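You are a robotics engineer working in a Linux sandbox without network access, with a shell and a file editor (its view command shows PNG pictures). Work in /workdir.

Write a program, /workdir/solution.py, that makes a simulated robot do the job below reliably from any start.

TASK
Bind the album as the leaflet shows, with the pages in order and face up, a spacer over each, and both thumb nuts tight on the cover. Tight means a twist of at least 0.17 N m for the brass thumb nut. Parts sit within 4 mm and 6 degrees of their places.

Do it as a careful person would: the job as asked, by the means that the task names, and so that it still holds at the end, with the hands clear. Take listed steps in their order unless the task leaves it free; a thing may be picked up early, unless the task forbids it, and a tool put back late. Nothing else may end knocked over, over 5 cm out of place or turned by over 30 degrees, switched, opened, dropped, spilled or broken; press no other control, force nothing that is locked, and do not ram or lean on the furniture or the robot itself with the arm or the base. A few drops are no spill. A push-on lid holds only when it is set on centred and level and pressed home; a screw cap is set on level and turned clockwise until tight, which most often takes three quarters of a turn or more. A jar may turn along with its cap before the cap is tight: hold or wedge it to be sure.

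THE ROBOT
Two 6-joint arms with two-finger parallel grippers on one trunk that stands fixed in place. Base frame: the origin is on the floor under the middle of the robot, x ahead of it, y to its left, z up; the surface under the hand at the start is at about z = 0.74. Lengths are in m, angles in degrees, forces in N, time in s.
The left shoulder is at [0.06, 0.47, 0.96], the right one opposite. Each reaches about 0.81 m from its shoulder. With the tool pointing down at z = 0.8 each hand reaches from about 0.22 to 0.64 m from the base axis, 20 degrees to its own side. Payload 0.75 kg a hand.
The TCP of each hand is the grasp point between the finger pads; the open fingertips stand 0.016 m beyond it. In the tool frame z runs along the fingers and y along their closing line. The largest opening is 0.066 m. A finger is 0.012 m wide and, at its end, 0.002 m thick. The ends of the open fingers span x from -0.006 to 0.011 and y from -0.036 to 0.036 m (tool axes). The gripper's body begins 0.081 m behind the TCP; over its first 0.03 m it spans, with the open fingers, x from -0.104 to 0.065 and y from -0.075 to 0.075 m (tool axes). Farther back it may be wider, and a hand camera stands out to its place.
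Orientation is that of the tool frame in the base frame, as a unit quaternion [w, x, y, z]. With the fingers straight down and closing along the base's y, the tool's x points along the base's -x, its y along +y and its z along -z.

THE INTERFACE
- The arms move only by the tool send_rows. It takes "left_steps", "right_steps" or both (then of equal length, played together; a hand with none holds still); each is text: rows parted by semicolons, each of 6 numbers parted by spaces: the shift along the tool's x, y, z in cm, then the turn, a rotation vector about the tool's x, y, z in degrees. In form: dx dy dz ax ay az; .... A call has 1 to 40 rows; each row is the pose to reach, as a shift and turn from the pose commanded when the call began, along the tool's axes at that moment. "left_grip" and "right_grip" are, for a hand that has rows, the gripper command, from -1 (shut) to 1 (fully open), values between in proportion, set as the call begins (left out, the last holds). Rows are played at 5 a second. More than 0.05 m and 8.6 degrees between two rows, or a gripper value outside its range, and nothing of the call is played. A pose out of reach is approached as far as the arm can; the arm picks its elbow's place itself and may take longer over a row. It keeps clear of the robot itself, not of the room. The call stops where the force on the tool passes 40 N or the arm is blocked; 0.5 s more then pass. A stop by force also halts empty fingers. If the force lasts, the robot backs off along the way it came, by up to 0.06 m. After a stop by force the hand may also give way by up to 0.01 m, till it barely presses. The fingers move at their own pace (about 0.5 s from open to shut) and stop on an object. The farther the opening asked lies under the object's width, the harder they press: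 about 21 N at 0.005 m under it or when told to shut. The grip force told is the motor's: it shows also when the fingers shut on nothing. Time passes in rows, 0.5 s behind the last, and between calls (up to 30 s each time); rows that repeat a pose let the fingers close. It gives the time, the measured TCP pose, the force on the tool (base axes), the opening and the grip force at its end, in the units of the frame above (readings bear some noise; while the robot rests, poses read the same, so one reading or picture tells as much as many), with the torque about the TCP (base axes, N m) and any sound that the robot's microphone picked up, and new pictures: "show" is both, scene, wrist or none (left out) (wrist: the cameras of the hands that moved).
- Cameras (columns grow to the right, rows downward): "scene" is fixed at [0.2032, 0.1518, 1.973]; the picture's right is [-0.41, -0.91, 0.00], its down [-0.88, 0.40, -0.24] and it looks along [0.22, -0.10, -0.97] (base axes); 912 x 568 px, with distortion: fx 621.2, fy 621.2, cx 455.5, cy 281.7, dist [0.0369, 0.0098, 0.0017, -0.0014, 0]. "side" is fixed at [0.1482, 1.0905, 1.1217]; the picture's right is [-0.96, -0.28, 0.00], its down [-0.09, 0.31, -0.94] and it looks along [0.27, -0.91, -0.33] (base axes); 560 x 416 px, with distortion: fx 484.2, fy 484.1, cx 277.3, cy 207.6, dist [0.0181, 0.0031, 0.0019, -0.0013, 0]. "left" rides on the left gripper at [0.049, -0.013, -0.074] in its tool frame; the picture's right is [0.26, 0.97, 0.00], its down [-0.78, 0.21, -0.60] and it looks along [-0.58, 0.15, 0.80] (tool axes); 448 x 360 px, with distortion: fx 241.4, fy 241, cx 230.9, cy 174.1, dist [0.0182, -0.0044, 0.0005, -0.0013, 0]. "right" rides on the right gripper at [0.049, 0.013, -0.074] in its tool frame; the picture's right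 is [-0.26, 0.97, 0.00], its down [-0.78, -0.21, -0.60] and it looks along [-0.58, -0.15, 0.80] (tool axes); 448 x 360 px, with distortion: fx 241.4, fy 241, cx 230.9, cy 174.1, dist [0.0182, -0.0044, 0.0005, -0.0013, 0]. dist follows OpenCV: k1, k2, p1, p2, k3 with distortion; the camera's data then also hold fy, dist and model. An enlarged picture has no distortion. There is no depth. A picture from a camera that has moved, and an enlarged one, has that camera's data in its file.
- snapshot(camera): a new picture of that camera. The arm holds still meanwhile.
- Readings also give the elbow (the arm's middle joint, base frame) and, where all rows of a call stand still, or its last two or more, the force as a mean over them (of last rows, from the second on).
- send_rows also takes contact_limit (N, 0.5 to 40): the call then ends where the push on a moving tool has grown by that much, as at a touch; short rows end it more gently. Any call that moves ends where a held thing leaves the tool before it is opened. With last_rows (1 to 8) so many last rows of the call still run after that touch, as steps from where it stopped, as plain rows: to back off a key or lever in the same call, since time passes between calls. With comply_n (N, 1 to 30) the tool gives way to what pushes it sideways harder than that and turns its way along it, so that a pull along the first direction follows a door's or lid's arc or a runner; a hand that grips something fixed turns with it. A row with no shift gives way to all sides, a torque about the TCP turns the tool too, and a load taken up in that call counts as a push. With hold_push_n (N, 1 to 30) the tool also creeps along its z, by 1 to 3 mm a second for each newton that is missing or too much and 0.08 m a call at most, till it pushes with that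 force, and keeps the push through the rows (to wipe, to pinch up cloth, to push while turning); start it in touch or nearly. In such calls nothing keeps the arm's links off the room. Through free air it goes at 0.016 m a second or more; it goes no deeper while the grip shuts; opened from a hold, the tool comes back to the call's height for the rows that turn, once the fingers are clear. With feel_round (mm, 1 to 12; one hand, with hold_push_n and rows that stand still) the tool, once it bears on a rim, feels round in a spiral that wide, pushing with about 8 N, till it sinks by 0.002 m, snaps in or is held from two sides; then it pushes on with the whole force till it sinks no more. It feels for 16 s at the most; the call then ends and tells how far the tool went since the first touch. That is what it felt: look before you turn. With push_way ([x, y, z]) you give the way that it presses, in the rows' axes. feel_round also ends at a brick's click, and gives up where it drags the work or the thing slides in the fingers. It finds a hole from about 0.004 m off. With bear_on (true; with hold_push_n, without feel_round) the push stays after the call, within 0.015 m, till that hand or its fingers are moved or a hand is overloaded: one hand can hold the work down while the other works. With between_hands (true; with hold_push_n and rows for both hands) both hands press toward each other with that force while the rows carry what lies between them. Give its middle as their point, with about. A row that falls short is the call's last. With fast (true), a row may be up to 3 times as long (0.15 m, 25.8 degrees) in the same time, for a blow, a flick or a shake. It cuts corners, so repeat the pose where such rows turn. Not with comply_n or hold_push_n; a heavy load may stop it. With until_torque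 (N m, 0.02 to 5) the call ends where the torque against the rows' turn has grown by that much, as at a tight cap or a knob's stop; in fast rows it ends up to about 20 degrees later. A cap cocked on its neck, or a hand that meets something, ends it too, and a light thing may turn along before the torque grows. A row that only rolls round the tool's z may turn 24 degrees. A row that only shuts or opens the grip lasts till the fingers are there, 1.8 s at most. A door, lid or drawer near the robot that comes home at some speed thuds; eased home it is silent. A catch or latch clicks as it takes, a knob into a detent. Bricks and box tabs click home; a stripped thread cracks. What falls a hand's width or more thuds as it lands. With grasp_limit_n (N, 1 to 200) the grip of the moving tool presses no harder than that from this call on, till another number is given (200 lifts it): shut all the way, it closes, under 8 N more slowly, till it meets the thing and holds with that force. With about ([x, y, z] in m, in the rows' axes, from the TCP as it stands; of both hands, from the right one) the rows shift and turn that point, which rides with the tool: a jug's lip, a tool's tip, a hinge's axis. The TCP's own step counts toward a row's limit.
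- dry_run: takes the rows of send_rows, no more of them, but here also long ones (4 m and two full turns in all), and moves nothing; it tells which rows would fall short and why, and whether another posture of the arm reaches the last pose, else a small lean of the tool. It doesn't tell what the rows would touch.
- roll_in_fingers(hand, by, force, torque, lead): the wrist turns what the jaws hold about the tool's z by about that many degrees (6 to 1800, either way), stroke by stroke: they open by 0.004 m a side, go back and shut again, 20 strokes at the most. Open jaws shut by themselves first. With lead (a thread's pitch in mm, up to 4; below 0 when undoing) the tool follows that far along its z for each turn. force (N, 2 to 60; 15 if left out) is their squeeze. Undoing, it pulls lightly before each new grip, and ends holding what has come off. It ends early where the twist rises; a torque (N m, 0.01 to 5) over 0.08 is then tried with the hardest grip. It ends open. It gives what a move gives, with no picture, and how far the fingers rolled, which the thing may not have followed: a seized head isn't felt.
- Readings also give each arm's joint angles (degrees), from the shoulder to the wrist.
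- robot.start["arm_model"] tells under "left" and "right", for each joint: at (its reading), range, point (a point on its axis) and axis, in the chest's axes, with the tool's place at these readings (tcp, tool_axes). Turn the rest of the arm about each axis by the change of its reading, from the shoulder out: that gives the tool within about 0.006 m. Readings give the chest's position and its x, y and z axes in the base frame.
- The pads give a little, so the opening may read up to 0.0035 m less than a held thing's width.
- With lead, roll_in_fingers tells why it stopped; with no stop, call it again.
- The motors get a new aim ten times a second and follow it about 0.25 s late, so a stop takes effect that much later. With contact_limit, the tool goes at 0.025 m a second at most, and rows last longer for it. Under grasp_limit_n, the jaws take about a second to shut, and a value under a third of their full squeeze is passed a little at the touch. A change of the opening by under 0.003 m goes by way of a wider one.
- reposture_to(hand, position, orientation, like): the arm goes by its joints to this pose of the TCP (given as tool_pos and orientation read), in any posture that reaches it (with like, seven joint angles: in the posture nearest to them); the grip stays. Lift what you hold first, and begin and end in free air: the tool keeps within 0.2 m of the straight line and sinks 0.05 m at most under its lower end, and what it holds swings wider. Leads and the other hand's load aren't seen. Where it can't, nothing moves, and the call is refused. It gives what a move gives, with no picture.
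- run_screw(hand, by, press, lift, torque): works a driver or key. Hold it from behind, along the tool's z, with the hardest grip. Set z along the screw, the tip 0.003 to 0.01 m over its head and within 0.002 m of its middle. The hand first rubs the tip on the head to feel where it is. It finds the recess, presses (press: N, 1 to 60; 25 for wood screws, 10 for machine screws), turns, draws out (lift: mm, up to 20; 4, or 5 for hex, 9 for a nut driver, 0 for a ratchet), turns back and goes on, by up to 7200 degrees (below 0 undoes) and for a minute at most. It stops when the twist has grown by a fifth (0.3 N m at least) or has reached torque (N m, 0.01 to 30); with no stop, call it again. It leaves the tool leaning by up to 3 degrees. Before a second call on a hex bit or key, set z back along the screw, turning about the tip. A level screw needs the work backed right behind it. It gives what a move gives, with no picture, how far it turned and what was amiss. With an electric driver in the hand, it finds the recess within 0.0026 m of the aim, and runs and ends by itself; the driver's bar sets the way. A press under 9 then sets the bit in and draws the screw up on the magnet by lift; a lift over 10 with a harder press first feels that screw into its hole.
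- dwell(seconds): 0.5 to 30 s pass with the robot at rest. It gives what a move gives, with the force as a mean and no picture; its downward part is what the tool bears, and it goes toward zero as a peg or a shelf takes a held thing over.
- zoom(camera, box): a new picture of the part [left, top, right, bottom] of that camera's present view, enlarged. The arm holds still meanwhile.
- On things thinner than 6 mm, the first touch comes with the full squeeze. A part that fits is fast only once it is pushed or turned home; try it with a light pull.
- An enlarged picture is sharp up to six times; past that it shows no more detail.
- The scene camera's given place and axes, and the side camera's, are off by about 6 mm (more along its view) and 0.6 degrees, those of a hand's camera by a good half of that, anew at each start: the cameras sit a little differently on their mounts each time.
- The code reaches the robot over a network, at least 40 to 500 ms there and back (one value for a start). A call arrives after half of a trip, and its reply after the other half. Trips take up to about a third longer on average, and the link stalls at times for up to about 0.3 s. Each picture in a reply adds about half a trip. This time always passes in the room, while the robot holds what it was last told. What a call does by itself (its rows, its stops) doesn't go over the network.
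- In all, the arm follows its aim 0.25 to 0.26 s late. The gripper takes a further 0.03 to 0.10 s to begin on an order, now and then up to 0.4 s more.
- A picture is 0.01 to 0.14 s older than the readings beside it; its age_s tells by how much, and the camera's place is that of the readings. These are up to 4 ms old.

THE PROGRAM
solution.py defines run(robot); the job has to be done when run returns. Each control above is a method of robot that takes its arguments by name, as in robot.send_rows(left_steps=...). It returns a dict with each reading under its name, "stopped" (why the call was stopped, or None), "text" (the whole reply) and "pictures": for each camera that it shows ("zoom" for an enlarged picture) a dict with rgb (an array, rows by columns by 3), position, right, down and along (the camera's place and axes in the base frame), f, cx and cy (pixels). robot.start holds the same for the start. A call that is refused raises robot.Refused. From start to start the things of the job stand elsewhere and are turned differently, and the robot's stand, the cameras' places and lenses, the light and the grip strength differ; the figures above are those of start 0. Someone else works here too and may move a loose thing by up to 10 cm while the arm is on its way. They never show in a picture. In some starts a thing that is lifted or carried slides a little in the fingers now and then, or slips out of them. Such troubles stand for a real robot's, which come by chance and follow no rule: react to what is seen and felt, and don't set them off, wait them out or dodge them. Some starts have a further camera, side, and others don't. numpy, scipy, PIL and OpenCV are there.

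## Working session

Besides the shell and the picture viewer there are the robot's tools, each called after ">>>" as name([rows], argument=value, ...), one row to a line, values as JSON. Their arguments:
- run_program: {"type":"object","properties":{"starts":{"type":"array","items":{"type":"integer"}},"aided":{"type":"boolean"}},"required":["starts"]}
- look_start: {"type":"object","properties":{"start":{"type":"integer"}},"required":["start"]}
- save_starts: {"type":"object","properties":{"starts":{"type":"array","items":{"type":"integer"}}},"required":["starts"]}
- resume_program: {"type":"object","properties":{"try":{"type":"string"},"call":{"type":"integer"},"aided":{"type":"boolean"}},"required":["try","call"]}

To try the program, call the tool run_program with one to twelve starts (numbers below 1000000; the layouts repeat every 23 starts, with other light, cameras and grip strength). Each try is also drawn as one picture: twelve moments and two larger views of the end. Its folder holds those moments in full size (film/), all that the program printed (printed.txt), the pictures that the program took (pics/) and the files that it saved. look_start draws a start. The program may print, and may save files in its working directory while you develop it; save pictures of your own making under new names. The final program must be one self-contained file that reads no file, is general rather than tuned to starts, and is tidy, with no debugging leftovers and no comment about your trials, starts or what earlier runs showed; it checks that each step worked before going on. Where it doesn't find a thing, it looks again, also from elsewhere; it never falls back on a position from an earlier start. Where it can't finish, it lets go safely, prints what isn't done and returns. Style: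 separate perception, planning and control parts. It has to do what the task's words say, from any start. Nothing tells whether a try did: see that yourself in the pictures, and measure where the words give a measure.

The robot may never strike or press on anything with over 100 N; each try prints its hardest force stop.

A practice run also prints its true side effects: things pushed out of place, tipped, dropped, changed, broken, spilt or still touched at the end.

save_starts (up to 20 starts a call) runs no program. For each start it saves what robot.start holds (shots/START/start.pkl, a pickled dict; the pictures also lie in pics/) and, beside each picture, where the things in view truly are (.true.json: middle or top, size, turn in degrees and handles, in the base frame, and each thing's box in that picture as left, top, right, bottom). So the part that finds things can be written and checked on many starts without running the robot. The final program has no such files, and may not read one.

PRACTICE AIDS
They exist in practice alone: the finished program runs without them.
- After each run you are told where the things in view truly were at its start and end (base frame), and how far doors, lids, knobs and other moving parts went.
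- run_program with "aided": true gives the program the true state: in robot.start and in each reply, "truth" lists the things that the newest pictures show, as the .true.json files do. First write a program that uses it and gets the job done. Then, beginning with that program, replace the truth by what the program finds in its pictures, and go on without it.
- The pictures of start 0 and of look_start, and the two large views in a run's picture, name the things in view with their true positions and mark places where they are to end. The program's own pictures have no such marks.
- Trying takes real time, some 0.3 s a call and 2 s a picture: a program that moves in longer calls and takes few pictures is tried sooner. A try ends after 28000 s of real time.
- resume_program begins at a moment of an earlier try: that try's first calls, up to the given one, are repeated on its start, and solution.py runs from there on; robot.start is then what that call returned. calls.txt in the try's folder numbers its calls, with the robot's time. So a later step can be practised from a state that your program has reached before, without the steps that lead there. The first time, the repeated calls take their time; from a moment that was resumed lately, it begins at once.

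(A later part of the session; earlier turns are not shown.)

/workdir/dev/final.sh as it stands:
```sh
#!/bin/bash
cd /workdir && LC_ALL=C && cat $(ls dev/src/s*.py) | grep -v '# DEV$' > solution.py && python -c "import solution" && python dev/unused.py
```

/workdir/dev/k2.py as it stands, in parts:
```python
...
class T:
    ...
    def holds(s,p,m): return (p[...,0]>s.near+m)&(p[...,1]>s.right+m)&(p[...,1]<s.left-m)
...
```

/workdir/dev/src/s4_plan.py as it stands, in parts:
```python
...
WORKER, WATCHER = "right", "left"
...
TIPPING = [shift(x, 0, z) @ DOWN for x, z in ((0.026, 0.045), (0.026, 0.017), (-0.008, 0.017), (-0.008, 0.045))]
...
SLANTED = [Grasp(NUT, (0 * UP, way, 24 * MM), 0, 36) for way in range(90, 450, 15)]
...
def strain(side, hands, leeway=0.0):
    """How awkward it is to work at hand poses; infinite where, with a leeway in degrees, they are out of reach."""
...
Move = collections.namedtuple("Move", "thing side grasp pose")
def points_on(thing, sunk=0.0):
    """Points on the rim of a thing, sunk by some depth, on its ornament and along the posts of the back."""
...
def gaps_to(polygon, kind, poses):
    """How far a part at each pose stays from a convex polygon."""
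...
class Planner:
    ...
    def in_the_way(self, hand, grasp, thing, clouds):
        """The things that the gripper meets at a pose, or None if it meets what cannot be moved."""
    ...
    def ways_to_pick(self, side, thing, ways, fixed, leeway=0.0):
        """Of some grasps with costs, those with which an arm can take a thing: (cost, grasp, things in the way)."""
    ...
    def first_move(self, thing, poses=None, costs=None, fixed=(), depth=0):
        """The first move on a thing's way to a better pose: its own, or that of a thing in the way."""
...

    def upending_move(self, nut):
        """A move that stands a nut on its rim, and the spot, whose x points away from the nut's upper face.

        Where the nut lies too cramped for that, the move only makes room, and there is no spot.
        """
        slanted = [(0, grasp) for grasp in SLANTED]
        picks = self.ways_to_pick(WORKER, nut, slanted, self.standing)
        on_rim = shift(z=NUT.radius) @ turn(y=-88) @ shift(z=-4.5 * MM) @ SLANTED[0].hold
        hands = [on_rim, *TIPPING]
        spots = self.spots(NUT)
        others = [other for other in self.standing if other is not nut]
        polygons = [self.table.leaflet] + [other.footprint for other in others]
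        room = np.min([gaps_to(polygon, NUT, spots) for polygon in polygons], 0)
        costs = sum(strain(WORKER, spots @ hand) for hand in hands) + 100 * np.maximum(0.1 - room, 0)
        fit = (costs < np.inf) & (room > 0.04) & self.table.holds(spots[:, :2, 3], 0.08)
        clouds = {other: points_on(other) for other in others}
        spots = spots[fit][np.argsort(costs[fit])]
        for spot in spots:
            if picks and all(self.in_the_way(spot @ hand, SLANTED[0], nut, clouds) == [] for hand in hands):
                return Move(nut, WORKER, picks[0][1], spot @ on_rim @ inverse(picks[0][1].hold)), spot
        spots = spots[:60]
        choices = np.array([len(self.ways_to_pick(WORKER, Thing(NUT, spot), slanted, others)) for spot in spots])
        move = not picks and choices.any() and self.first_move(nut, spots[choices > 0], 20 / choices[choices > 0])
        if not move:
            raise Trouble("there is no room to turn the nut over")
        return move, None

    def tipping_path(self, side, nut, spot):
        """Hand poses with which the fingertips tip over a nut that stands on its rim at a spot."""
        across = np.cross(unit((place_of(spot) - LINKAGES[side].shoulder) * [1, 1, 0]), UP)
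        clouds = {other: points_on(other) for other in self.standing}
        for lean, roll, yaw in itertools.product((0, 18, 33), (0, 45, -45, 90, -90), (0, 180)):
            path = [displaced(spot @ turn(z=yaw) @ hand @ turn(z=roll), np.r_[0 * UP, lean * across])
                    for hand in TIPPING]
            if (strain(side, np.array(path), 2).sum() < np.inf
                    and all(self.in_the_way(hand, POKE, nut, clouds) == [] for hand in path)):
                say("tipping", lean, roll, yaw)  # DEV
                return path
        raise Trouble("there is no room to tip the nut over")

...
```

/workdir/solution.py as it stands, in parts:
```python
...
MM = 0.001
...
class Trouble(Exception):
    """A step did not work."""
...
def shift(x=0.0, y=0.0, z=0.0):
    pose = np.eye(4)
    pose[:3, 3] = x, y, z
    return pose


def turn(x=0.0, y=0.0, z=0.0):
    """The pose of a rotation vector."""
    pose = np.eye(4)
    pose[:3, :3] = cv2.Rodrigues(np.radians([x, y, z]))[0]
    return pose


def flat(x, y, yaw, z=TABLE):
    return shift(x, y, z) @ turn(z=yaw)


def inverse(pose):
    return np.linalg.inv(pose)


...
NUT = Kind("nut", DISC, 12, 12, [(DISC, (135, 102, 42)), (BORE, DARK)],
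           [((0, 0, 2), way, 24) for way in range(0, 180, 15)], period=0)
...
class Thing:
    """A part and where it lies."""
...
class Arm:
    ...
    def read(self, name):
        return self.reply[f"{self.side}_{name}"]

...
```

View /tmp/ends060.png

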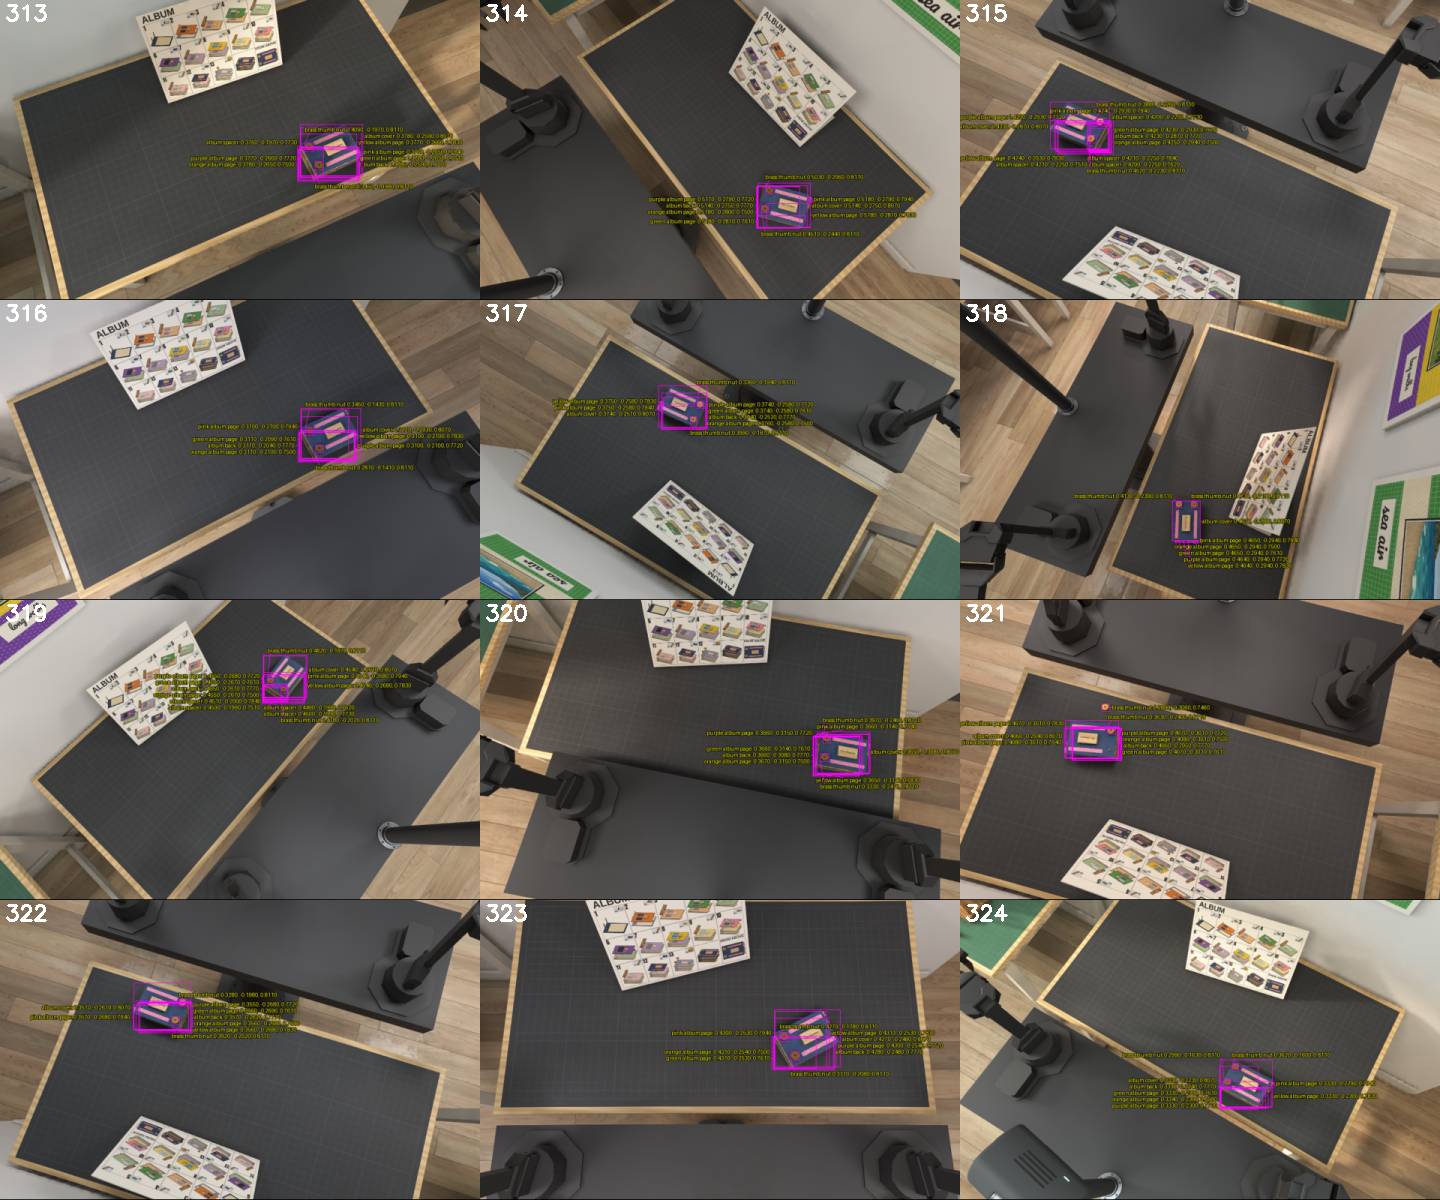

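```bash
cd /workdir/dev; python3 - <<'E'
import re
p='src/s4_plan.py'; s=open(p).read()
a=s.index('    def upending_move(self, nut):'); b=s.index('    def tipping_path(')
s=s[:a]+'''    def upending_move(self, nut):
        """A move that stands a nut on its rim, and the spot, whose x points away from the nut's upper face.

        Where the nut lies too cramped for that, the move only makes room, and there is no spot.
        """
        slanted = [(0, grasp) for grasp in SLANTED]
        picks = self.ways_to_pick(WORKER, nut, slanted, self.standing)
        on_rim = shift(z=NUT.radius) @ turn(y=-88) @ shift(z=-4.5 * MM) @ SLANTED[0].hold
        hands = [on_rim, *TIPPING]
        spots = self.spots(NUT)
        others = [other for other in self.standing if other is not nut]
        polygons = [self.table.leaflet] + [other.footprint for other in others]
        room = np.min([gaps_to(polygon, NUT, spots) for polygon in polygons], 0)
        costs = sum(strain(WORKER, spots @ hand) for hand in hands) + 100 * np.maximum(0.1 - room, 0)
        fit = (costs < np.inf) & (room > 0.04) & self.table.holds(spots[:, :2, 3], 0.08)
        spots = spots[fit][np.argsort(costs[fit])]
        if picks:
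            clouds = {other: points_on(other) for other in others}
            for spot in spots:
                if all(self.in_the_way(spot @ hand, SLANTED[0], nut, clouds) == [] for hand in hands):
                    return Move(nut, WORKER, picks[0][1], spot @ on_rim @ inverse(picks[0][1].hold)), spot
        else:
            choices = np.array([len(self.ways_to_pick(WORKER, Thing(NUT, spot), slanted, others)) for spot in spots[:60]])
            move = self.first_move(nut, spots[:60][choices > 0], 20 / choices[choices > 0])
            if move:
                return move, None
        raise Trouble("there is no room to turn the nut over")

'''+s[b:]
s=s.replace('''            choices = np.array([len(self.ways_to_pick(WORKER, Thing(NUT, spot), slanted, others)) for spot in spots[:60]])
            move = self.first_move(nut, spots[:60][choices > 0], 20 / choices[choices > 0])
''','''            spots = spots[:60]
            choices = np.array([len(self.ways_to_pick(WORKER, Thing(NUT, spot), slanted, others)) for spot in spots])
            move = self.first_move(nut, spots[choices > 0], 20 / choices[choices > 0])
''')
open(p,'w').write(s)
E
cat >> k2.py <<'E'
nut=Thing(NUT,flat(.28,-.306,0)); p.things=[nut]
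e=p.spots(NUT)[:0]; c=np.array([])
print('empty',p.first_move(nut,e[c>0],20/c[c>0]))
E
python3 k2.py && ./final.sh && cd /workdir && diff dev/old/final_059.py solution.py; awk 'length>120' solution.py; grep -c DEV solution.py; cp solution.py dev/old/final_061.py; cp -r dev/src dev/old/src_061
```

```text
[ 0.28  -0.306] right 0 -> [ 0.5  -0.54] 14 direct True True 0.3s
[ 0.315 -0.289] right 0 -> [ 0.5  -0.52] 18 direct True True 0.3s
[ 0.258 -0.247] right 0 -> [ 0.395 -0.54 ] 13 direct True True 0.4s
Counter({'one': 32, 'two': 3, 'no direct': 2}) 6.346372604370117
empty None
undefined set()
2281 lines; over 120: []
['        """Goes with open fingers to the nut on a post; gives its pose, or None if it is not there."""', '        """Turns the open hand back, centres it on a nut and grips; gives the nut\'s pose."""']
1332,1333c1332,1337
<         """A move that stands a nut on its rim, and the spot, whose x points away from the nut's upper face."""
<         picks = self.ways_to_pick(WORKER, nut, [(0, grasp) for grasp in SLANTED], self.standing)
---
>         """A move that stands a nut on its rim, and the spot, whose x points away from the nut's upper face.
> 
>         Where the nut lies too cramped for that, the move only makes room, and there is no spot.
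>         """
>         slanted = [(0, grasp) for grasp in SLANTED]
>         picks = self.ways_to_pick(WORKER, nut, slanted, self.standing)
1342,1345c1346,1357
<         clouds = {other: points_on(other) for other in others}
<         for spot in spots[fit][np.argsort(costs[fit])]:
<             if picks and all(self.in_the_way(spot @ hand, SLANTED[0], nut, clouds) == [] for hand in hands):
<                 return Move(nut, WORKER, picks[0][1], spot @ on_rim @ inverse(picks[0][1].hold)), spot
---
>         spots = spots[fit][np.argsort(costs[fit])]
>         if picks:
>             clouds = {other: points_on(other) for other in others}
>             for spot in spots:
>                 if all(self.in_the_way(spot @ hand, SLANTED[0], nut, clouds) == [] for hand in hands):
>                     return Move(nut, WORKER, picks[0][1], spot @ on_rim @ inverse(picks[0][1].hold)), spot
>         else:
>             spots = spots[:60]
>             choices = np.array([len(self.ways_to_pick(WORKER, Thing(NUT, spot), slanted, others)) for spot in spots])
>             move = self.first_move(nut, spots[choices > 0], 20 / choices[choices > 0])
>             if move:
>                 return move, None
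1786c1798
<         """Stands a nut on its rim and tips it on to its other face."""
---
>         """Stands a nut on its rim and tips it on to its other face, or first makes room for that."""
1791,1792c1803,1807
<         self.place(raised(move.pose, -2.5 * MM) @ hold @ inverse(move.grasp.hold))
<         self.tip_over(self.arms[WORKER], nut, [spot @ hand for hand in TIPPING])
---
>         if spot is None:
>             self.place(move.pose)
>         else:
>             self.place(raised(move.pose, -2.5 * MM) @ hold @ inverse(move.grasp.hold))
>             self.tip_over(self.arms[WORKER], nut, [spot @ hand for hand in TIPPING])
0
```

>>> run_program(starts=[321,401,402,403,404,405,406,407,408,409,410,411])

```text
start 321: the program ran to its end; ended at 1802 s after 715 calls; force stops 0; side effects: none; picture: runs/061_start321/film.png
truly, at the start (base frame, m): album back middle [0.432, 0.03, 0.777], turned -90.0 degrees; orange album page middle [0.302, 0.216, 0.745], turned -86.0 degrees; album spacer middle [0.565, -0.034, 0.744], turned 3.0 degrees; green album page middle [0.318, -0.142, 0.745], turned -171.0 degrees; album spacer middle [0.565, -0.188, 0.744], turned -111.0 degrees; purple album page middle [0.517, 0.524, 0.745], turned -97.0 degrees; album spacer middle [0.399, -0.249, 0.744], turned -80.0 degrees; yellow album page middle [0.319, 0.494, 0.745], turned 91.0 degrees; album spacer middle [0.562, -0.27, 0.744], turned -95.0 degrees; pink album page middle [0.503, 0.274, 0.745], turned -39.0 degrees; album spacer middle [0.522, -0.386, 0.744], turned -11.0 degrees; album cover middle [0.305, -0.372, 0.747], turned -88.0 degrees; brass thumb nut middle [0.33, 0.013, 0.746], turned 42.0 degrees; brass thumb nut middle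 [0.442, -0.116, 0.746], turned -20.0 degrees; album leaflet middle [0.75, 0.033, 0.873], turned -93.0 degrees
truly, at the end (base frame, m): album back middle [0.417, -0.281, 0.777], turned -79.0 degrees; orange album page middle [0.419, -0.286, 0.75], turned -79.0 degrees; album spacer middle [0.406, -0.219, 0.795], turned -79.0 degrees; green album page middle [0.419, -0.287, 0.761], turned -79.0 degrees; album spacer middle [0.405, -0.219, 0.773], turned 101.0 degrees; purple album page middle [0.418, -0.287, 0.772], turned -79.0 degrees; album spacer middle [0.405, -0.219, 0.784], turned 101.0 degrees; yellow album page middle [0.419, -0.287, 0.783], turned -79.0 degrees; album spacer middle [0.405, -0.219, 0.762], turned 101.0 degrees; pink album page middle [0.419, -0.286, 0.794], turned -79.0 degrees; album spacer middle [0.406, -0.22, 0.751], turned 101.0 degrees; album cover middle [0.417, -0.28, 0.807], turned -79.0 degrees; brass thumb nut middle [0.437, -0.214, 0.811], turned -64.0 degrees; brass thumb nut middle [0.374, -0.226, 0.811], turned -165.0 degrees
While setting out the back: the right arm was stopped in row 9 (right hand): the held thing left the tool; the commanded pose is now the measured one
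The album is bound.

start 401: the program ran to its end; ended at 1661 s after 670 calls; force stops 0; side effects: none; picture: runs/061_start401/film.png
truly, at the start (base frame, m): album back middle [0.566, 0.019, 0.777], turned 3.0 degrees; orange album page middle [0.384, 0.191, 0.745], turned -81.0 degrees; album spacer middle [0.632, -0.159, 0.744], turned 178.0 degrees; green album page middle [0.346, -0.172, 0.745], turned -97.0 degrees; album spacer middle [0.536, -0.32, 0.744], turned -92.0 degrees; purple album page middle [0.582, 0.501, 0.745], turned -48.0 degrees; album spacer middle [0.405, 0.033, 0.744], turned 146.0 degrees; yellow album page middle [0.363, 0.453, 0.745], turned -77.0 degrees; album spacer middle [0.559, -0.441, 0.744], turned -92.0 degrees; pink album page middle [0.567, 0.201, 0.745], turned 15.0 degrees; album spacer middle [0.565, -0.137, 0.744], turned 165.0 degrees; album cover middle [0.341, -0.374, 0.747], turned -92.0 degrees; brass thumb nut middle [0.499, -0.121, 0.746], turned -175.0 degrees; brass thumb nut middle [0.336, -0.056, 0.746], turned -177.0 degrees
truly, at the end (base frame, m): album back middle [0.492, -0.297, 0.777], turned -62.0 degrees; orange album page middle [0.495, -0.302, 0.75], turned -62.0 degrees; album spacer middle [0.463, -0.242, 0.795], turned 117.0 degrees; green album page middle [0.495, -0.303, 0.761], turned -62.0 degrees; album spacer middle [0.463, -0.243, 0.762], turned 117.0 degrees; purple album page middle [0.495, -0.303, 0.772], turned -63.0 degrees; album spacer middle [0.463, -0.242, 0.751], turned -63.0 degrees; yellow album page middle [0.494, -0.303, 0.783], turned -63.0 degrees; album spacer middle [0.464, -0.242, 0.773], turned 117.0 degrees; pink album page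 middle [0.494, -0.303, 0.794], turned -63.0 degrees; album spacer middle [0.463, -0.242, 0.784], turned -63.0 degrees; album cover middle [0.491, -0.297, 0.807], turned -63.0 degrees; brass thumb nut middle [0.491, -0.227, 0.811], turned 154.0 degrees; brass thumb nut middle [0.435, -0.257, 0.811], turned 158.0 degrees
The album is bound.

start 402: the program ran to its end; ended at 1767 s after 710 calls; force stops 0; side effects: none; picture: runs/061_start402/film.png
truly, at the start (base frame, m): album back middle [0.526, 0.157, 0.777], turned 140.0 degrees; orange album page middle [0.369, 0.358, 0.745], turned -83.0 degrees; album spacer middle [0.492, -0.012, 0.744], turned -12.0 degrees; green album page middle [0.344, -0.07, 0.745], turned -87.0 degrees; album spacer middle [0.626, -0.28, 0.744], turned 91.0 degrees; purple album page middle [0.562, 0.593, 0.745], turned 133.0 degrees; album spacer middle [0.555, -0.1, 0.744], turned 94.0 degrees; yellow album page middle [0.347, 0.62, 0.745], turned 77.0 degrees; album spacer middle [0.59, -0.168, 0.744], turned -74.0 degrees; pink album page middle [0.588, 0.368, 0.745], turned 143.0 degrees; album spacer middle [0.499, -0.254, 0.744], turned -99.0 degrees; album cover middle [0.365, -0.298, 0.747], turned 96.0 degrees; brass thumb nut middle [0.304, 0.231, 0.746], turned 35.0 degrees; brass thumb nut middle [0.39, 0.112, 0.746], turned 104.0 degrees
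truly, at the end (base frame, m): album back middle [0.348, -0.227, 0.777], turned -88.0 degrees; orange album page middle [0.349, -0.234, 0.75], turned -88.0 degrees; album spacer middle [0.346, -0.165, 0.773], turned 91.0 degrees; green album page middle [0.348, -0.235, 0.761], turned -88.0 degrees; album spacer middle [0.346, -0.165, 0.762], turned -89.0 degrees; purple album page middle [0.348, -0.233, 0.772], turned -89.0 degrees; album spacer middle [0.347, -0.165, 0.795], turned -89.0 degrees; yellow album page middle [0.348, -0.234, 0.783], turned -89.0 degrees; album spacer middle [0.346, -0.165, 0.784], turned 91.0 degrees; pink album page middle [0.348, -0.234, 0.794], turned -89.0 degrees; album spacer middle [0.347, -0.165, 0.751], turned 92.0 degrees; album cover middle [0.348, -0.227, 0.807], turned -88.0 degrees; brass thumb nut middle [0.379, -0.164, 0.811], turned -63.0 degrees; brass thumb nut middle [0.315, -0.166, 0.811], turned 17.0 degrees
While setting out the back: the right arm was stopped in row 12 (right hand): the held thing left the tool; the commanded pose is now the measured one
The album is bound.

start 403: the program ran to its end; ended at 1419 s after 623 calls; force stops 0; side effects: none; picture: runs/061_start403/film.png
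truly, at the start (base frame, m): album back middle [0.492, -0.018, 0.777], turned -91.0 degrees; orange album page middle [0.36, 0.201, 0.745], turned -2.0 degrees; album spacer middle [0.349, 0.041, 0.744], turned -97.0 degrees; green album page middle [0.369, -0.262, 0.745], turned -105.0 degrees; album spacer middle [0.612, -0.262, 0.744], turned -108.0 degrees; purple album page middle [0.613, 0.383, 0.745], turned -133.0 degrees; album spacer middle [0.618, -0.407, 0.744], turned -118.0 degrees; yellow album page middle [0.375, 0.384, 0.745], turned -90.0 degrees; album spacer middle [0.519, -0.19, 0.744], turned 93.0 degrees; pink album page middle [0.535, 0.173, 0.745], turned -96.0 degrees; album spacer middle [0.513, -0.544, 0.744], turned 174.0 degrees; album cover middle [0.37, -0.541, 0.747], turned -107.0 degrees; brass thumb nut middle [0.39, -0.045, 0.746], turned -147.0 degrees; brass thumb nut middle [0.311, 0.096, 0.746], turned -170.0 degrees; album leaflet middle [0.799, -0.097, 0.873], turned -87.0 degrees
truly, at the end (base frame, m): album back middle [0.397, -0.276, 0.777], turned -54.0 degrees; orange album page middle [0.401, -0.281, 0.75], turned -54.0 degrees; album spacer middle [0.361, -0.225, 0.795], turned 127.0 degrees; green album page middle [0.4, -0.281, 0.761], turned -54.0 degrees; album spacer middle [0.361, -0.226, 0.784], turned 126.0 degrees; purple album page middle [0.4, -0.281, 0.772], turned -54.0 degrees; album spacer middle [0.36, -0.226, 0.773], turned 126.0 degrees; yellow album page middle [0.401, -0.281, 0.783], turned -54.0 degrees; album spacer middle [0.361, -0.226, 0.762], turned -54.0 degrees; pink album page middle [0.401, -0.281, 0.794], turned -54.0 degrees; album spacer middle [0.361, -0.225, 0.751], turned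 -53.0 degrees; album cover middle [0.397, -0.276, 0.807], turned -54.0 degrees; brass thumb nut middle [0.335, -0.244, 0.811], turned 120.0 degrees; brass thumb nut middle [0.387, -0.207, 0.811], turned 155.0 degrees
While setting out the back: the right arm was stopped in row 20 (right hand): the held thing left the tool; the commanded pose is now the measured one
The album is bound.

start 404: the program ran to its end; ended at 1660 s after 574 calls; force stops 0; side effects: album spacer on the floor; picture: runs/061_start404/film.png
truly, at the start (base frame, m): album back middle [0.426, 0.175, 0.777], turned -78.0 degrees; orange album page middle [0.299, 0.373, 0.745], turned -83.0 degrees; album spacer middle [0.58, -0.107, 0.744], turned -105.0 degrees; green album page middle [0.321, -0.018, 0.745], turned -89.0 degrees; album spacer middle [0.546, -0.046, 0.744], turned -93.0 degrees; purple album page middle [0.48, 0.599, 0.745], turned 90.0 degrees; album spacer middle [0.231, 0.012, 0.744], turned 178.0 degrees; yellow album page middle [0.297, 0.59, 0.745], turned -92.0 degrees; album spacer middle [0.586, 0.093, 0.744], turned -93.0 degrees; pink album page middle [0.475, 0.379, 0.745], turned 20.0 degrees; album spacer middle [0.462, -0.249, 0.744], turned 10.0 degrees; album cover middle [0.3, -0.341, 0.747], turned -79.0 degrees; brass thumb nut middle [0.578, 0.208, 0.746], turned -54.0 degrees; brass thumb nut middle [0.262, 0.135, 0.746], turned 60.0 degrees
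truly, at the end (base frame, m): album back middle [0.469, -0.277, 0.777], turned -82.0 degrees; orange album page middle [0.47, -0.283, 0.75], turned -81.0 degrees; album spacer middle [0.46, -0.215, 0.762], turned 99.0 degrees; green album page middle [0.47, -0.284, 0.761], turned -81.0 degrees; album spacer middle [0.459, -0.217, 0.773], turned 98.0 degrees; purple album page middle [0.47, -0.284, 0.772], turned -81.0 degrees; album spacer middle [0.357, -0.004, 0.011], turned -61.0 degrees; yellow album page middle [0.469, -0.284, 0.783], turned -82.0 degrees; album spacer middle [0.46, -0.217, 0.784], turned 98.0 degrees; pink album page middle [0.47, -0.284, 0.793], turned -82.0 degrees; album spacer middle [0.46, -0.216, 0.751], turned 99.0 degrees; album cover middle [0.3, -0.341, 0.747], turned -79.0 degrees; brass thumb nut middle [0.578, 0.208, 0.746], turned -54.0 degrees; brass thumb nut middle [0.262, 0.135, 0.746], turned 60.0 degrees
While setting out the back: the left arm was stopped in row 8 (left hand): the held thing left the tool; the commanded pose is now the measured one
While threading the spacer: the spacer is not where it was
While threading the spacer: the left arm was stopped in row 8 (left hand): the held thing left the tool; the commanded pose is now the measured one
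While threading the spacer: the spacer is not where it was
While threading the spacer: no spacer can be reached
While threading the spacer: no spacer can be reached
While threading the spacer: no spacer can be reached
While threading the spacer: no spacer can be reached
While threading the spacer: no spacer can be reached
While threading the spacer: no spacer can be reached
Not done: threading the spacer, threading the cover, fastening nut 1, fastening nut 2, checking the nuts

start 405: the program ran to its end; ended at 1475 s after 583 calls; force stops 0; side effects: none; picture: runs/061_start405/film.png
truly, at the start (base frame, m): album back middle [0.48, -0.039, 0.777], turned 89.0 degrees; orange album page middle [0.361, 0.153, 0.745], turned -104.0 degrees; album spacer middle [0.483, -0.199, 0.744], turned 177.0 degrees; green album page middle [0.39, -0.266, 0.745], turned -84.0 degrees; album spacer middle [0.629, -0.064, 0.744], turned -21.0 degrees; purple album page middle [0.679, 0.396, 0.745], turned 115.0 degrees; album spacer middle [0.632, -0.193, 0.744], turned 114.0 degrees; yellow album page middle [0.398, 0.365, 0.745], turned -79.0 degrees; album spacer middle [0.543, -0.354, 0.744], turned -123.0 degrees; pink album page middle [0.522, 0.171, 0.745], turned 85.0 degrees; album spacer middle [0.667, -0.446, 0.744], turned 80.0 degrees; album cover middle [0.387, -0.485, 0.747], turned -9.0 degrees; brass thumb nut middle [0.312, 0.015, 0.746], turned 165.0 degrees; brass thumb nut middle [0.309, -0.032, 0.746], turned -1.0 degrees
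truly, at the end (base frame, m): album back middle [0.369, -0.273, 0.777], turned -88.0 degrees; orange album page middle [0.37, -0.279, 0.75], turned -88.0 degrees; album spacer middle [0.366, -0.211, 0.751], turned 92.0 degrees; green album page middle [0.368, -0.279, 0.761], turned -89.0 degrees; album spacer middle [0.366, -0.21, 0.795], turned 92.0 degrees; purple album page middle [0.369, -0.279, 0.772], turned -88.0 degrees; album spacer middle [0.367, -0.211, 0.784], turned -88.0 degrees; yellow album page middle [0.369, -0.28, 0.783], turned -88.0 degrees; album spacer middle [0.367, -0.211, 0.762], turned 91.0 degrees; pink album page middle [0.369, -0.279, 0.794], turned -88.0 degrees; album spacer middle [0.367, -0.211, 0.773], turned -88.0 degrees; album cover middle [0.368, -0.272, 0.807], turned -88.0 degrees; brass thumb nut middle [0.399, -0.21, 0.811], turned 116.0 degrees; brass thumb nut middle [0.335, -0.212, 0.811], turned -80.0 degrees
The album is bound.

start 406: the program ran to its end; ended at 1757 s after 728 calls; force stops 0; side effects: none; picture: runs/061_start406/film.png
truly, at the start (base frame, m): album back middle [0.49, 0.082, 0.777], turned -84.0 degrees; orange album page middle [0.429, 0.305, 0.745], turned 87.0 degrees; album spacer middle [0.625, 0.069, 0.744], turned 161.0 degrees; green album page middle [0.356, -0.095, 0.745], turned 164.0 degrees; album spacer middle [0.518, -0.127, 0.744], turned -61.0 degrees; purple album page middle [0.59, 0.532, 0.745], turned -102.0 degrees; album spacer middle [0.632, -0.14, 0.744], turned 32.0 degrees; yellow album page middle [0.363, 0.503, 0.745], turned -84.0 degrees; album spacer middle [0.564, -0.358, 0.744], turned -88.0 degrees; pink album page middle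 [0.599, 0.328, 0.745], turned -176.0 degrees; album spacer middle [0.552, -0.292, 0.744], turned -76.0 degrees; album cover middle [0.367, -0.32, 0.747], turned -77.0 degrees; brass thumb nut middle [0.595, -0.027, 0.746], turned -153.0 degrees; brass thumb nut middle [0.619, 0.191, 0.746], turned -113.0 degrees
truly, at the end (base frame, m): album back middle [0.529, -0.284, 0.777], turned -51.0 degrees; orange album page middle [0.534, -0.289, 0.75], turned -51.0 degrees; album spacer middle [0.491, -0.235, 0.795], turned -51.0 degrees; green album page middle [0.532, -0.289, 0.761], turned -52.0 degrees; album spacer middle [0.49, -0.236, 0.773], turned 128.0 degrees; purple album page middle [0.533, -0.289, 0.772], turned -52.0 degrees; album spacer middle [0.49, -0.236, 0.784], turned -52.0 degrees; yellow album page middle [0.532, -0.289, 0.783], turned -52.0 degrees; album spacer middle [0.491, -0.235, 0.751], turned -51.0 degrees; pink album page middle [0.532, -0.289, 0.794], turned -52.0 degrees; album spacer middle [0.49, -0.236, 0.762], turned 128.0 degrees; album cover middle [0.528, -0.284, 0.807], turned -52.0 degrees; brass thumb nut middle [0.465, -0.256, 0.811], turned -160.0 degrees; brass thumb nut middle [0.515, -0.216, 0.811], turned -119.0 degrees
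While threading the yellow page: the right arm was stopped in row 3 (right hand): the held thing left the tool; the commanded pose is now the measured one
The album is bound.

start 407: the program ran to its end; ended at 1597 s after 674 calls; force stops 0; side effects: none; picture: runs/061_start407/film.png
truly, at the start (base frame, m): album back middle [0.492, 0.068, 0.777], turned -177.0 degrees; orange album page middle [0.349, 0.315, 0.745], turned -94.0 degrees; album spacer middle [0.47, 0.173, 0.744], turned 108.0 degrees; green album page middle [0.353, -0.094, 0.745], turned -92.0 degrees; album spacer middle [0.353, 0.072, 0.744], turned -13.0 degrees; purple album page middle [0.496, 0.459, 0.745], turned 94.0 degrees; album spacer middle [0.64, -0.09, 0.744], turned -116.0 degrees; yellow album page middle [0.303, 0.521, 0.745], turned -88.0 degrees; album spacer middle [0.576, -0.195, 0.744], turned 139.0 degrees; pink album page middle [0.52, 0.286, 0.745], turned -167.0 degrees; album spacer middle [0.502, -0.325, 0.744], turned -109.0 degrees; album cover middle [0.308, -0.289, 0.747], turned -90.0 degrees; brass thumb nut middle [0.367, 0.189, 0.746], turned 4.0 degrees; brass thumb nut middle [0.272, 0.061, 0.746], turned -3.0 degrees; album leaflet middle [0.74, 0.185, 0.873], turned -85.0 degrees
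truly, at the end (base frame, m): album back middle [0.439, -0.289, 0.777], turned -89.0 degrees; orange album page middle [0.439, -0.295, 0.75], turned -89.0 degrees; album spacer middle [0.439, -0.227, 0.795], turned -89.0 degrees; green album page middle [0.439, -0.295, 0.761], turned -89.0 degrees; album spacer middle [0.438, -0.227, 0.773], turned 91.0 degrees; purple album page middle [0.439, -0.295, 0.772], turned -89.0 degrees; album spacer middle [0.438, -0.227, 0.784], turned 91.0 degrees; yellow album page middle [0.439, -0.296, 0.783], turned -89.0 degrees; album spacer middle [0.438, -0.227, 0.762], turned -89.0 degrees; pink album page middle [0.44, -0.296, 0.794], turned -89.0 degrees; album spacer middle [0.439, -0.227, 0.751], turned -88.0 degrees; album cover middle [0.438, -0.289, 0.807], turned -90.0 degrees; brass thumb nut middle [0.47, -0.227, 0.811], turned -62.0 degrees; brass thumb nut middle [0.406, -0.228, 0.811], turned -69.0 degrees
The album is bound.

start 408: the program ran to its end; ended at 1608 s after 657 calls; force stops 0; side effects: none; picture: runs/061_start408/film.png
truly, at the start (base frame, m): album back middle [0.558, 0.073, 0.777], turned -106.0 degrees; orange album page middle [0.304, 0.219, 0.745], turned -87.0 degrees; album spacer middle [0.6, -0.328, 0.744], turned 104.0 degrees; green album page middle [0.308, -0.149, 0.745], turned -90.0 degrees; album spacer middle [0.626, -0.087, 0.744], turned 41.0 degrees; purple album page middle [0.554, 0.469, 0.745], turned 148.0 degrees; album spacer middle [0.439, -0.103, 0.744], turned 104.0 degrees; yellow album page middle [0.291, 0.47, 0.745], turned -94.0 degrees; album spacer middle [0.42, 0.13, 0.744], turned -27.0 degrees; pink album page middle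 [0.551, 0.275, 0.745], turned -3.0 degrees; album spacer middle [0.552, -0.191, 0.744], turned 78.0 degrees; album cover middle [0.338, -0.34, 0.747], turned -100.0 degrees; brass thumb nut middle [0.278, 0.044, 0.746], turned 136.0 degrees; brass thumb nut middle [0.409, 0.288, 0.746], turned -89.0 degrees
truly, at the end (base frame, m): album back middle [0.393, -0.267, 0.777], turned -87.0 degrees; orange album page middle [0.395, -0.273, 0.75], turned -86.0 degrees; album spacer middle [0.389, -0.205, 0.762], turned -87.0 degrees; green album page middle [0.394, -0.274, 0.761], turned -87.0 degrees; album spacer middle [0.389, -0.204, 0.784], turned -87.0 degrees; purple album page middle [0.393, -0.273, 0.772], turned -87.0 degrees; album spacer middle [0.39, -0.205, 0.751], turned -87.0 degrees; yellow album page middle [0.394, -0.274, 0.783], turned -87.0 degrees; album spacer middle [0.39, -0.205, 0.795], turned 93.0 degrees; pink album page middle [0.393, -0.273, 0.794], turned -87.0 degrees; album spacer middle [0.389, -0.205, 0.773], turned -87.0 degrees; album cover middle [0.392, -0.267, 0.807], turned -87.0 degrees; brass thumb nut middle [0.358, -0.206, 0.811], turned 66.0 degrees; brass thumb nut middle [0.422, -0.203, 0.811], turned -160.0 degrees
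The album is bound.

start 409: the program ran to its end; ended at 1338 s after 610 calls; force stops 0; side effects: none; picture: runs/061_start409/film.png
truly, at the start (base frame, m): album back middle [0.459, -0.017, 0.777], turned -91.0 degrees; orange album page middle [0.376, 0.169, 0.745], turned -96.0 degrees; album spacer middle [0.534, -0.151, 0.744], turned -91.0 degrees; green album page middle [0.348, -0.235, 0.745], turned -95.0 degrees; album spacer middle [0.6, -0.493, 0.744], turned -100.0 degrees; purple album page middle [0.672, 0.403, 0.745], turned -22.0 degrees; album spacer middle [0.727, -0.244, 0.744], turned -179.0 degrees; yellow album page middle [0.351, 0.369, 0.745], turned 76.0 degrees; album spacer middle [0.547, -0.39, 0.744], turned -80.0 degrees; pink album page middle [0.526, 0.215, 0.745], turned -102.0 degrees; album spacer middle [0.583, -0.292, 0.744], turned 60.0 degrees; album cover middle [0.358, -0.457, 0.747], turned 102.0 degrees; brass thumb nut middle [0.299, -0.071, 0.746], turned 11.0 degrees; brass thumb nut middle [0.49, -0.225, 0.746], turned -144.0 degrees
truly, at the end (base frame, m): album back middle [0.361, -0.243, 0.777], turned -83.0 degrees; orange album page middle [0.362, -0.249, 0.75], turned -83.0 degrees; album spacer middle [0.353, -0.181, 0.784], turned 97.0 degrees; green album page middle [0.361, -0.25, 0.761], turned -83.0 degrees; album spacer middle [0.353, -0.181, 0.762], turned 97.0 degrees; purple album page middle [0.362, -0.249, 0.772], turned -83.0 degrees; album spacer middle [0.354, -0.181, 0.795], turned 97.0 degrees; yellow album page middle [0.362, -0.249, 0.783], turned -83.0 degrees; album spacer middle [0.353, -0.181, 0.751], turned 97.0 degrees; pink album page middle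 [0.361, -0.249, 0.794], turned -83.0 degrees; album spacer middle [0.353, -0.181, 0.773], turned -83.0 degrees; album cover middle [0.361, -0.242, 0.807], turned -83.0 degrees; brass thumb nut middle [0.322, -0.185, 0.811], turned -60.0 degrees; brass thumb nut middle [0.385, -0.177, 0.811], turned 155.0 degrees
The album is bound.

start 410: the program ran to its end; ended at 1796 s after 666 calls; force stops 0; side effects: none; picture: runs/061_start410/film.png
truly, at the start (base frame, m): album back middle [0.512, 0.068, 0.777], turned 79.0 degrees; orange album page middle [0.296, 0.256, 0.745], turned -86.0 degrees; album spacer middle [0.503, -0.076, 0.744], turned -96.0 degrees; green album page middle [0.309, -0.167, 0.745], turned -89.0 degrees; album spacer middle [0.461, -0.14, 0.744], turned -102.0 degrees; purple album page middle [0.559, 0.51, 0.745], turned -102.0 degrees; album spacer middle [0.591, -0.385, 0.744], turned 110.0 degrees; yellow album page middle [0.306, 0.554, 0.745], turned 74.0 degrees; album spacer middle [0.486, -0.26, 0.744], turned -93.0 degrees; pink album page middle [0.508, 0.284, 0.745], turned -94.0 degrees; album spacer middle [0.472, -0.322, 0.744], turned -90.0 degrees; album cover middle [0.325, -0.357, 0.747], turned -76.0 degrees; brass thumb nut middle [0.385, 0.025, 0.746], turned -127.0 degrees; brass thumb nut middle [0.414, -0.045, 0.746], turned 177.0 degrees
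truly, at the end (base frame, m): album back middle [0.462, -0.294, 0.777], turned -66.0 degrees; orange album page middle [0.465, -0.3, 0.75], turned -66.0 degrees; album spacer middle [0.437, -0.237, 0.762], turned 113.0 degrees; green album page middle [0.464, -0.301, 0.761], turned -67.0 degrees; album spacer middle [0.437, -0.237, 0.751], turned 114.0 degrees; purple album page middle [0.465, -0.301, 0.772], turned -67.0 degrees; album spacer middle [0.437, -0.238, 0.795], turned -67.0 degrees; yellow album page middle [0.465, -0.3, 0.783], turned -66.0 degrees; album spacer middle [0.437, -0.237, 0.784], turned -66.0 degrees; pink album page middle [0.465, -0.3, 0.794], turned -66.0 degrees; album spacer middle [0.437, -0.237, 0.773], turned 114.0 degrees; album cover middle [0.462, -0.293, 0.807], turned -66.0 degrees; brass thumb nut middle [0.467, -0.225, 0.811], turned -179.0 degrees; brass thumb nut middle [0.408, -0.25, 0.811], turned 127.0 degrees
The album is bound.

start 411: the program ran to its end; ended at 1658 s after 660 calls; force stops 0; side effects: none; picture: runs/061_start411/film.png
truly, at the start (base frame, m): album back middle [0.537, 0.092, 0.777], turned 179.0 degrees; orange album page middle [0.306, 0.253, 0.745], turned -85.0 degrees; album spacer middle [0.647, -0.167, 0.744], turned -72.0 degrees; green album page middle [0.301, -0.088, 0.745], turned -96.0 degrees; album spacer middle [0.523, -0.093, 0.744], turned -63.0 degrees; purple album page middle [0.523, 0.51, 0.745], turned -55.0 degrees; album spacer middle [0.443, -0.222, 0.744], turned 88.0 degrees; yellow album page middle [0.322, 0.449, 0.745], turned -94.0 degrees; album spacer middle [0.561, -0.443, 0.744], turned 22.0 degrees; pink album page middle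 [0.473, 0.273, 0.745], turned -86.0 degrees; album spacer middle [0.427, -0.316, 0.744], turned -18.0 degrees; album cover middle [0.292, -0.336, 0.747], turned -91.0 degrees; brass thumb nut middle [0.575, 0.235, 0.746], turned -16.0 degrees; brass thumb nut middle [0.435, -0.045, 0.746], turned -173.0 degrees; album leaflet middle [0.785, 0.126, 0.873], turned -98.0 degrees
truly, at the end (base frame, m): album back middle [0.436, -0.231, 0.777], turned -59.0 degrees; orange album page middle [0.44, -0.237, 0.75], turned -58.0 degrees; album spacer middle [0.404, -0.178, 0.795], turned 122.0 degrees; green album page middle [0.439, -0.237, 0.761], turned -59.0 degrees; album spacer middle [0.404, -0.178, 0.784], turned 121.0 degrees; purple album page middle [0.438, -0.237, 0.772], turned -59.0 degrees; album spacer middle [0.404, -0.178, 0.773], turned 121.0 degrees; yellow album page middle [0.44, -0.237, 0.783], turned -58.0 degrees; album spacer middle [0.404, -0.179, 0.751], turned -59.0 degrees; pink album page middle [0.44, -0.236, 0.794], turned -59.0 degrees; album spacer middle [0.404, -0.178, 0.762], turned 121.0 degrees; album cover middle [0.436, -0.23, 0.807], turned -58.0 degrees; brass thumb nut middle [0.431, -0.161, 0.811], turned -65.0 degrees; brass thumb nut middle [0.376, -0.195, 0.811], turned 150.0 degrees
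The album is bound.
```

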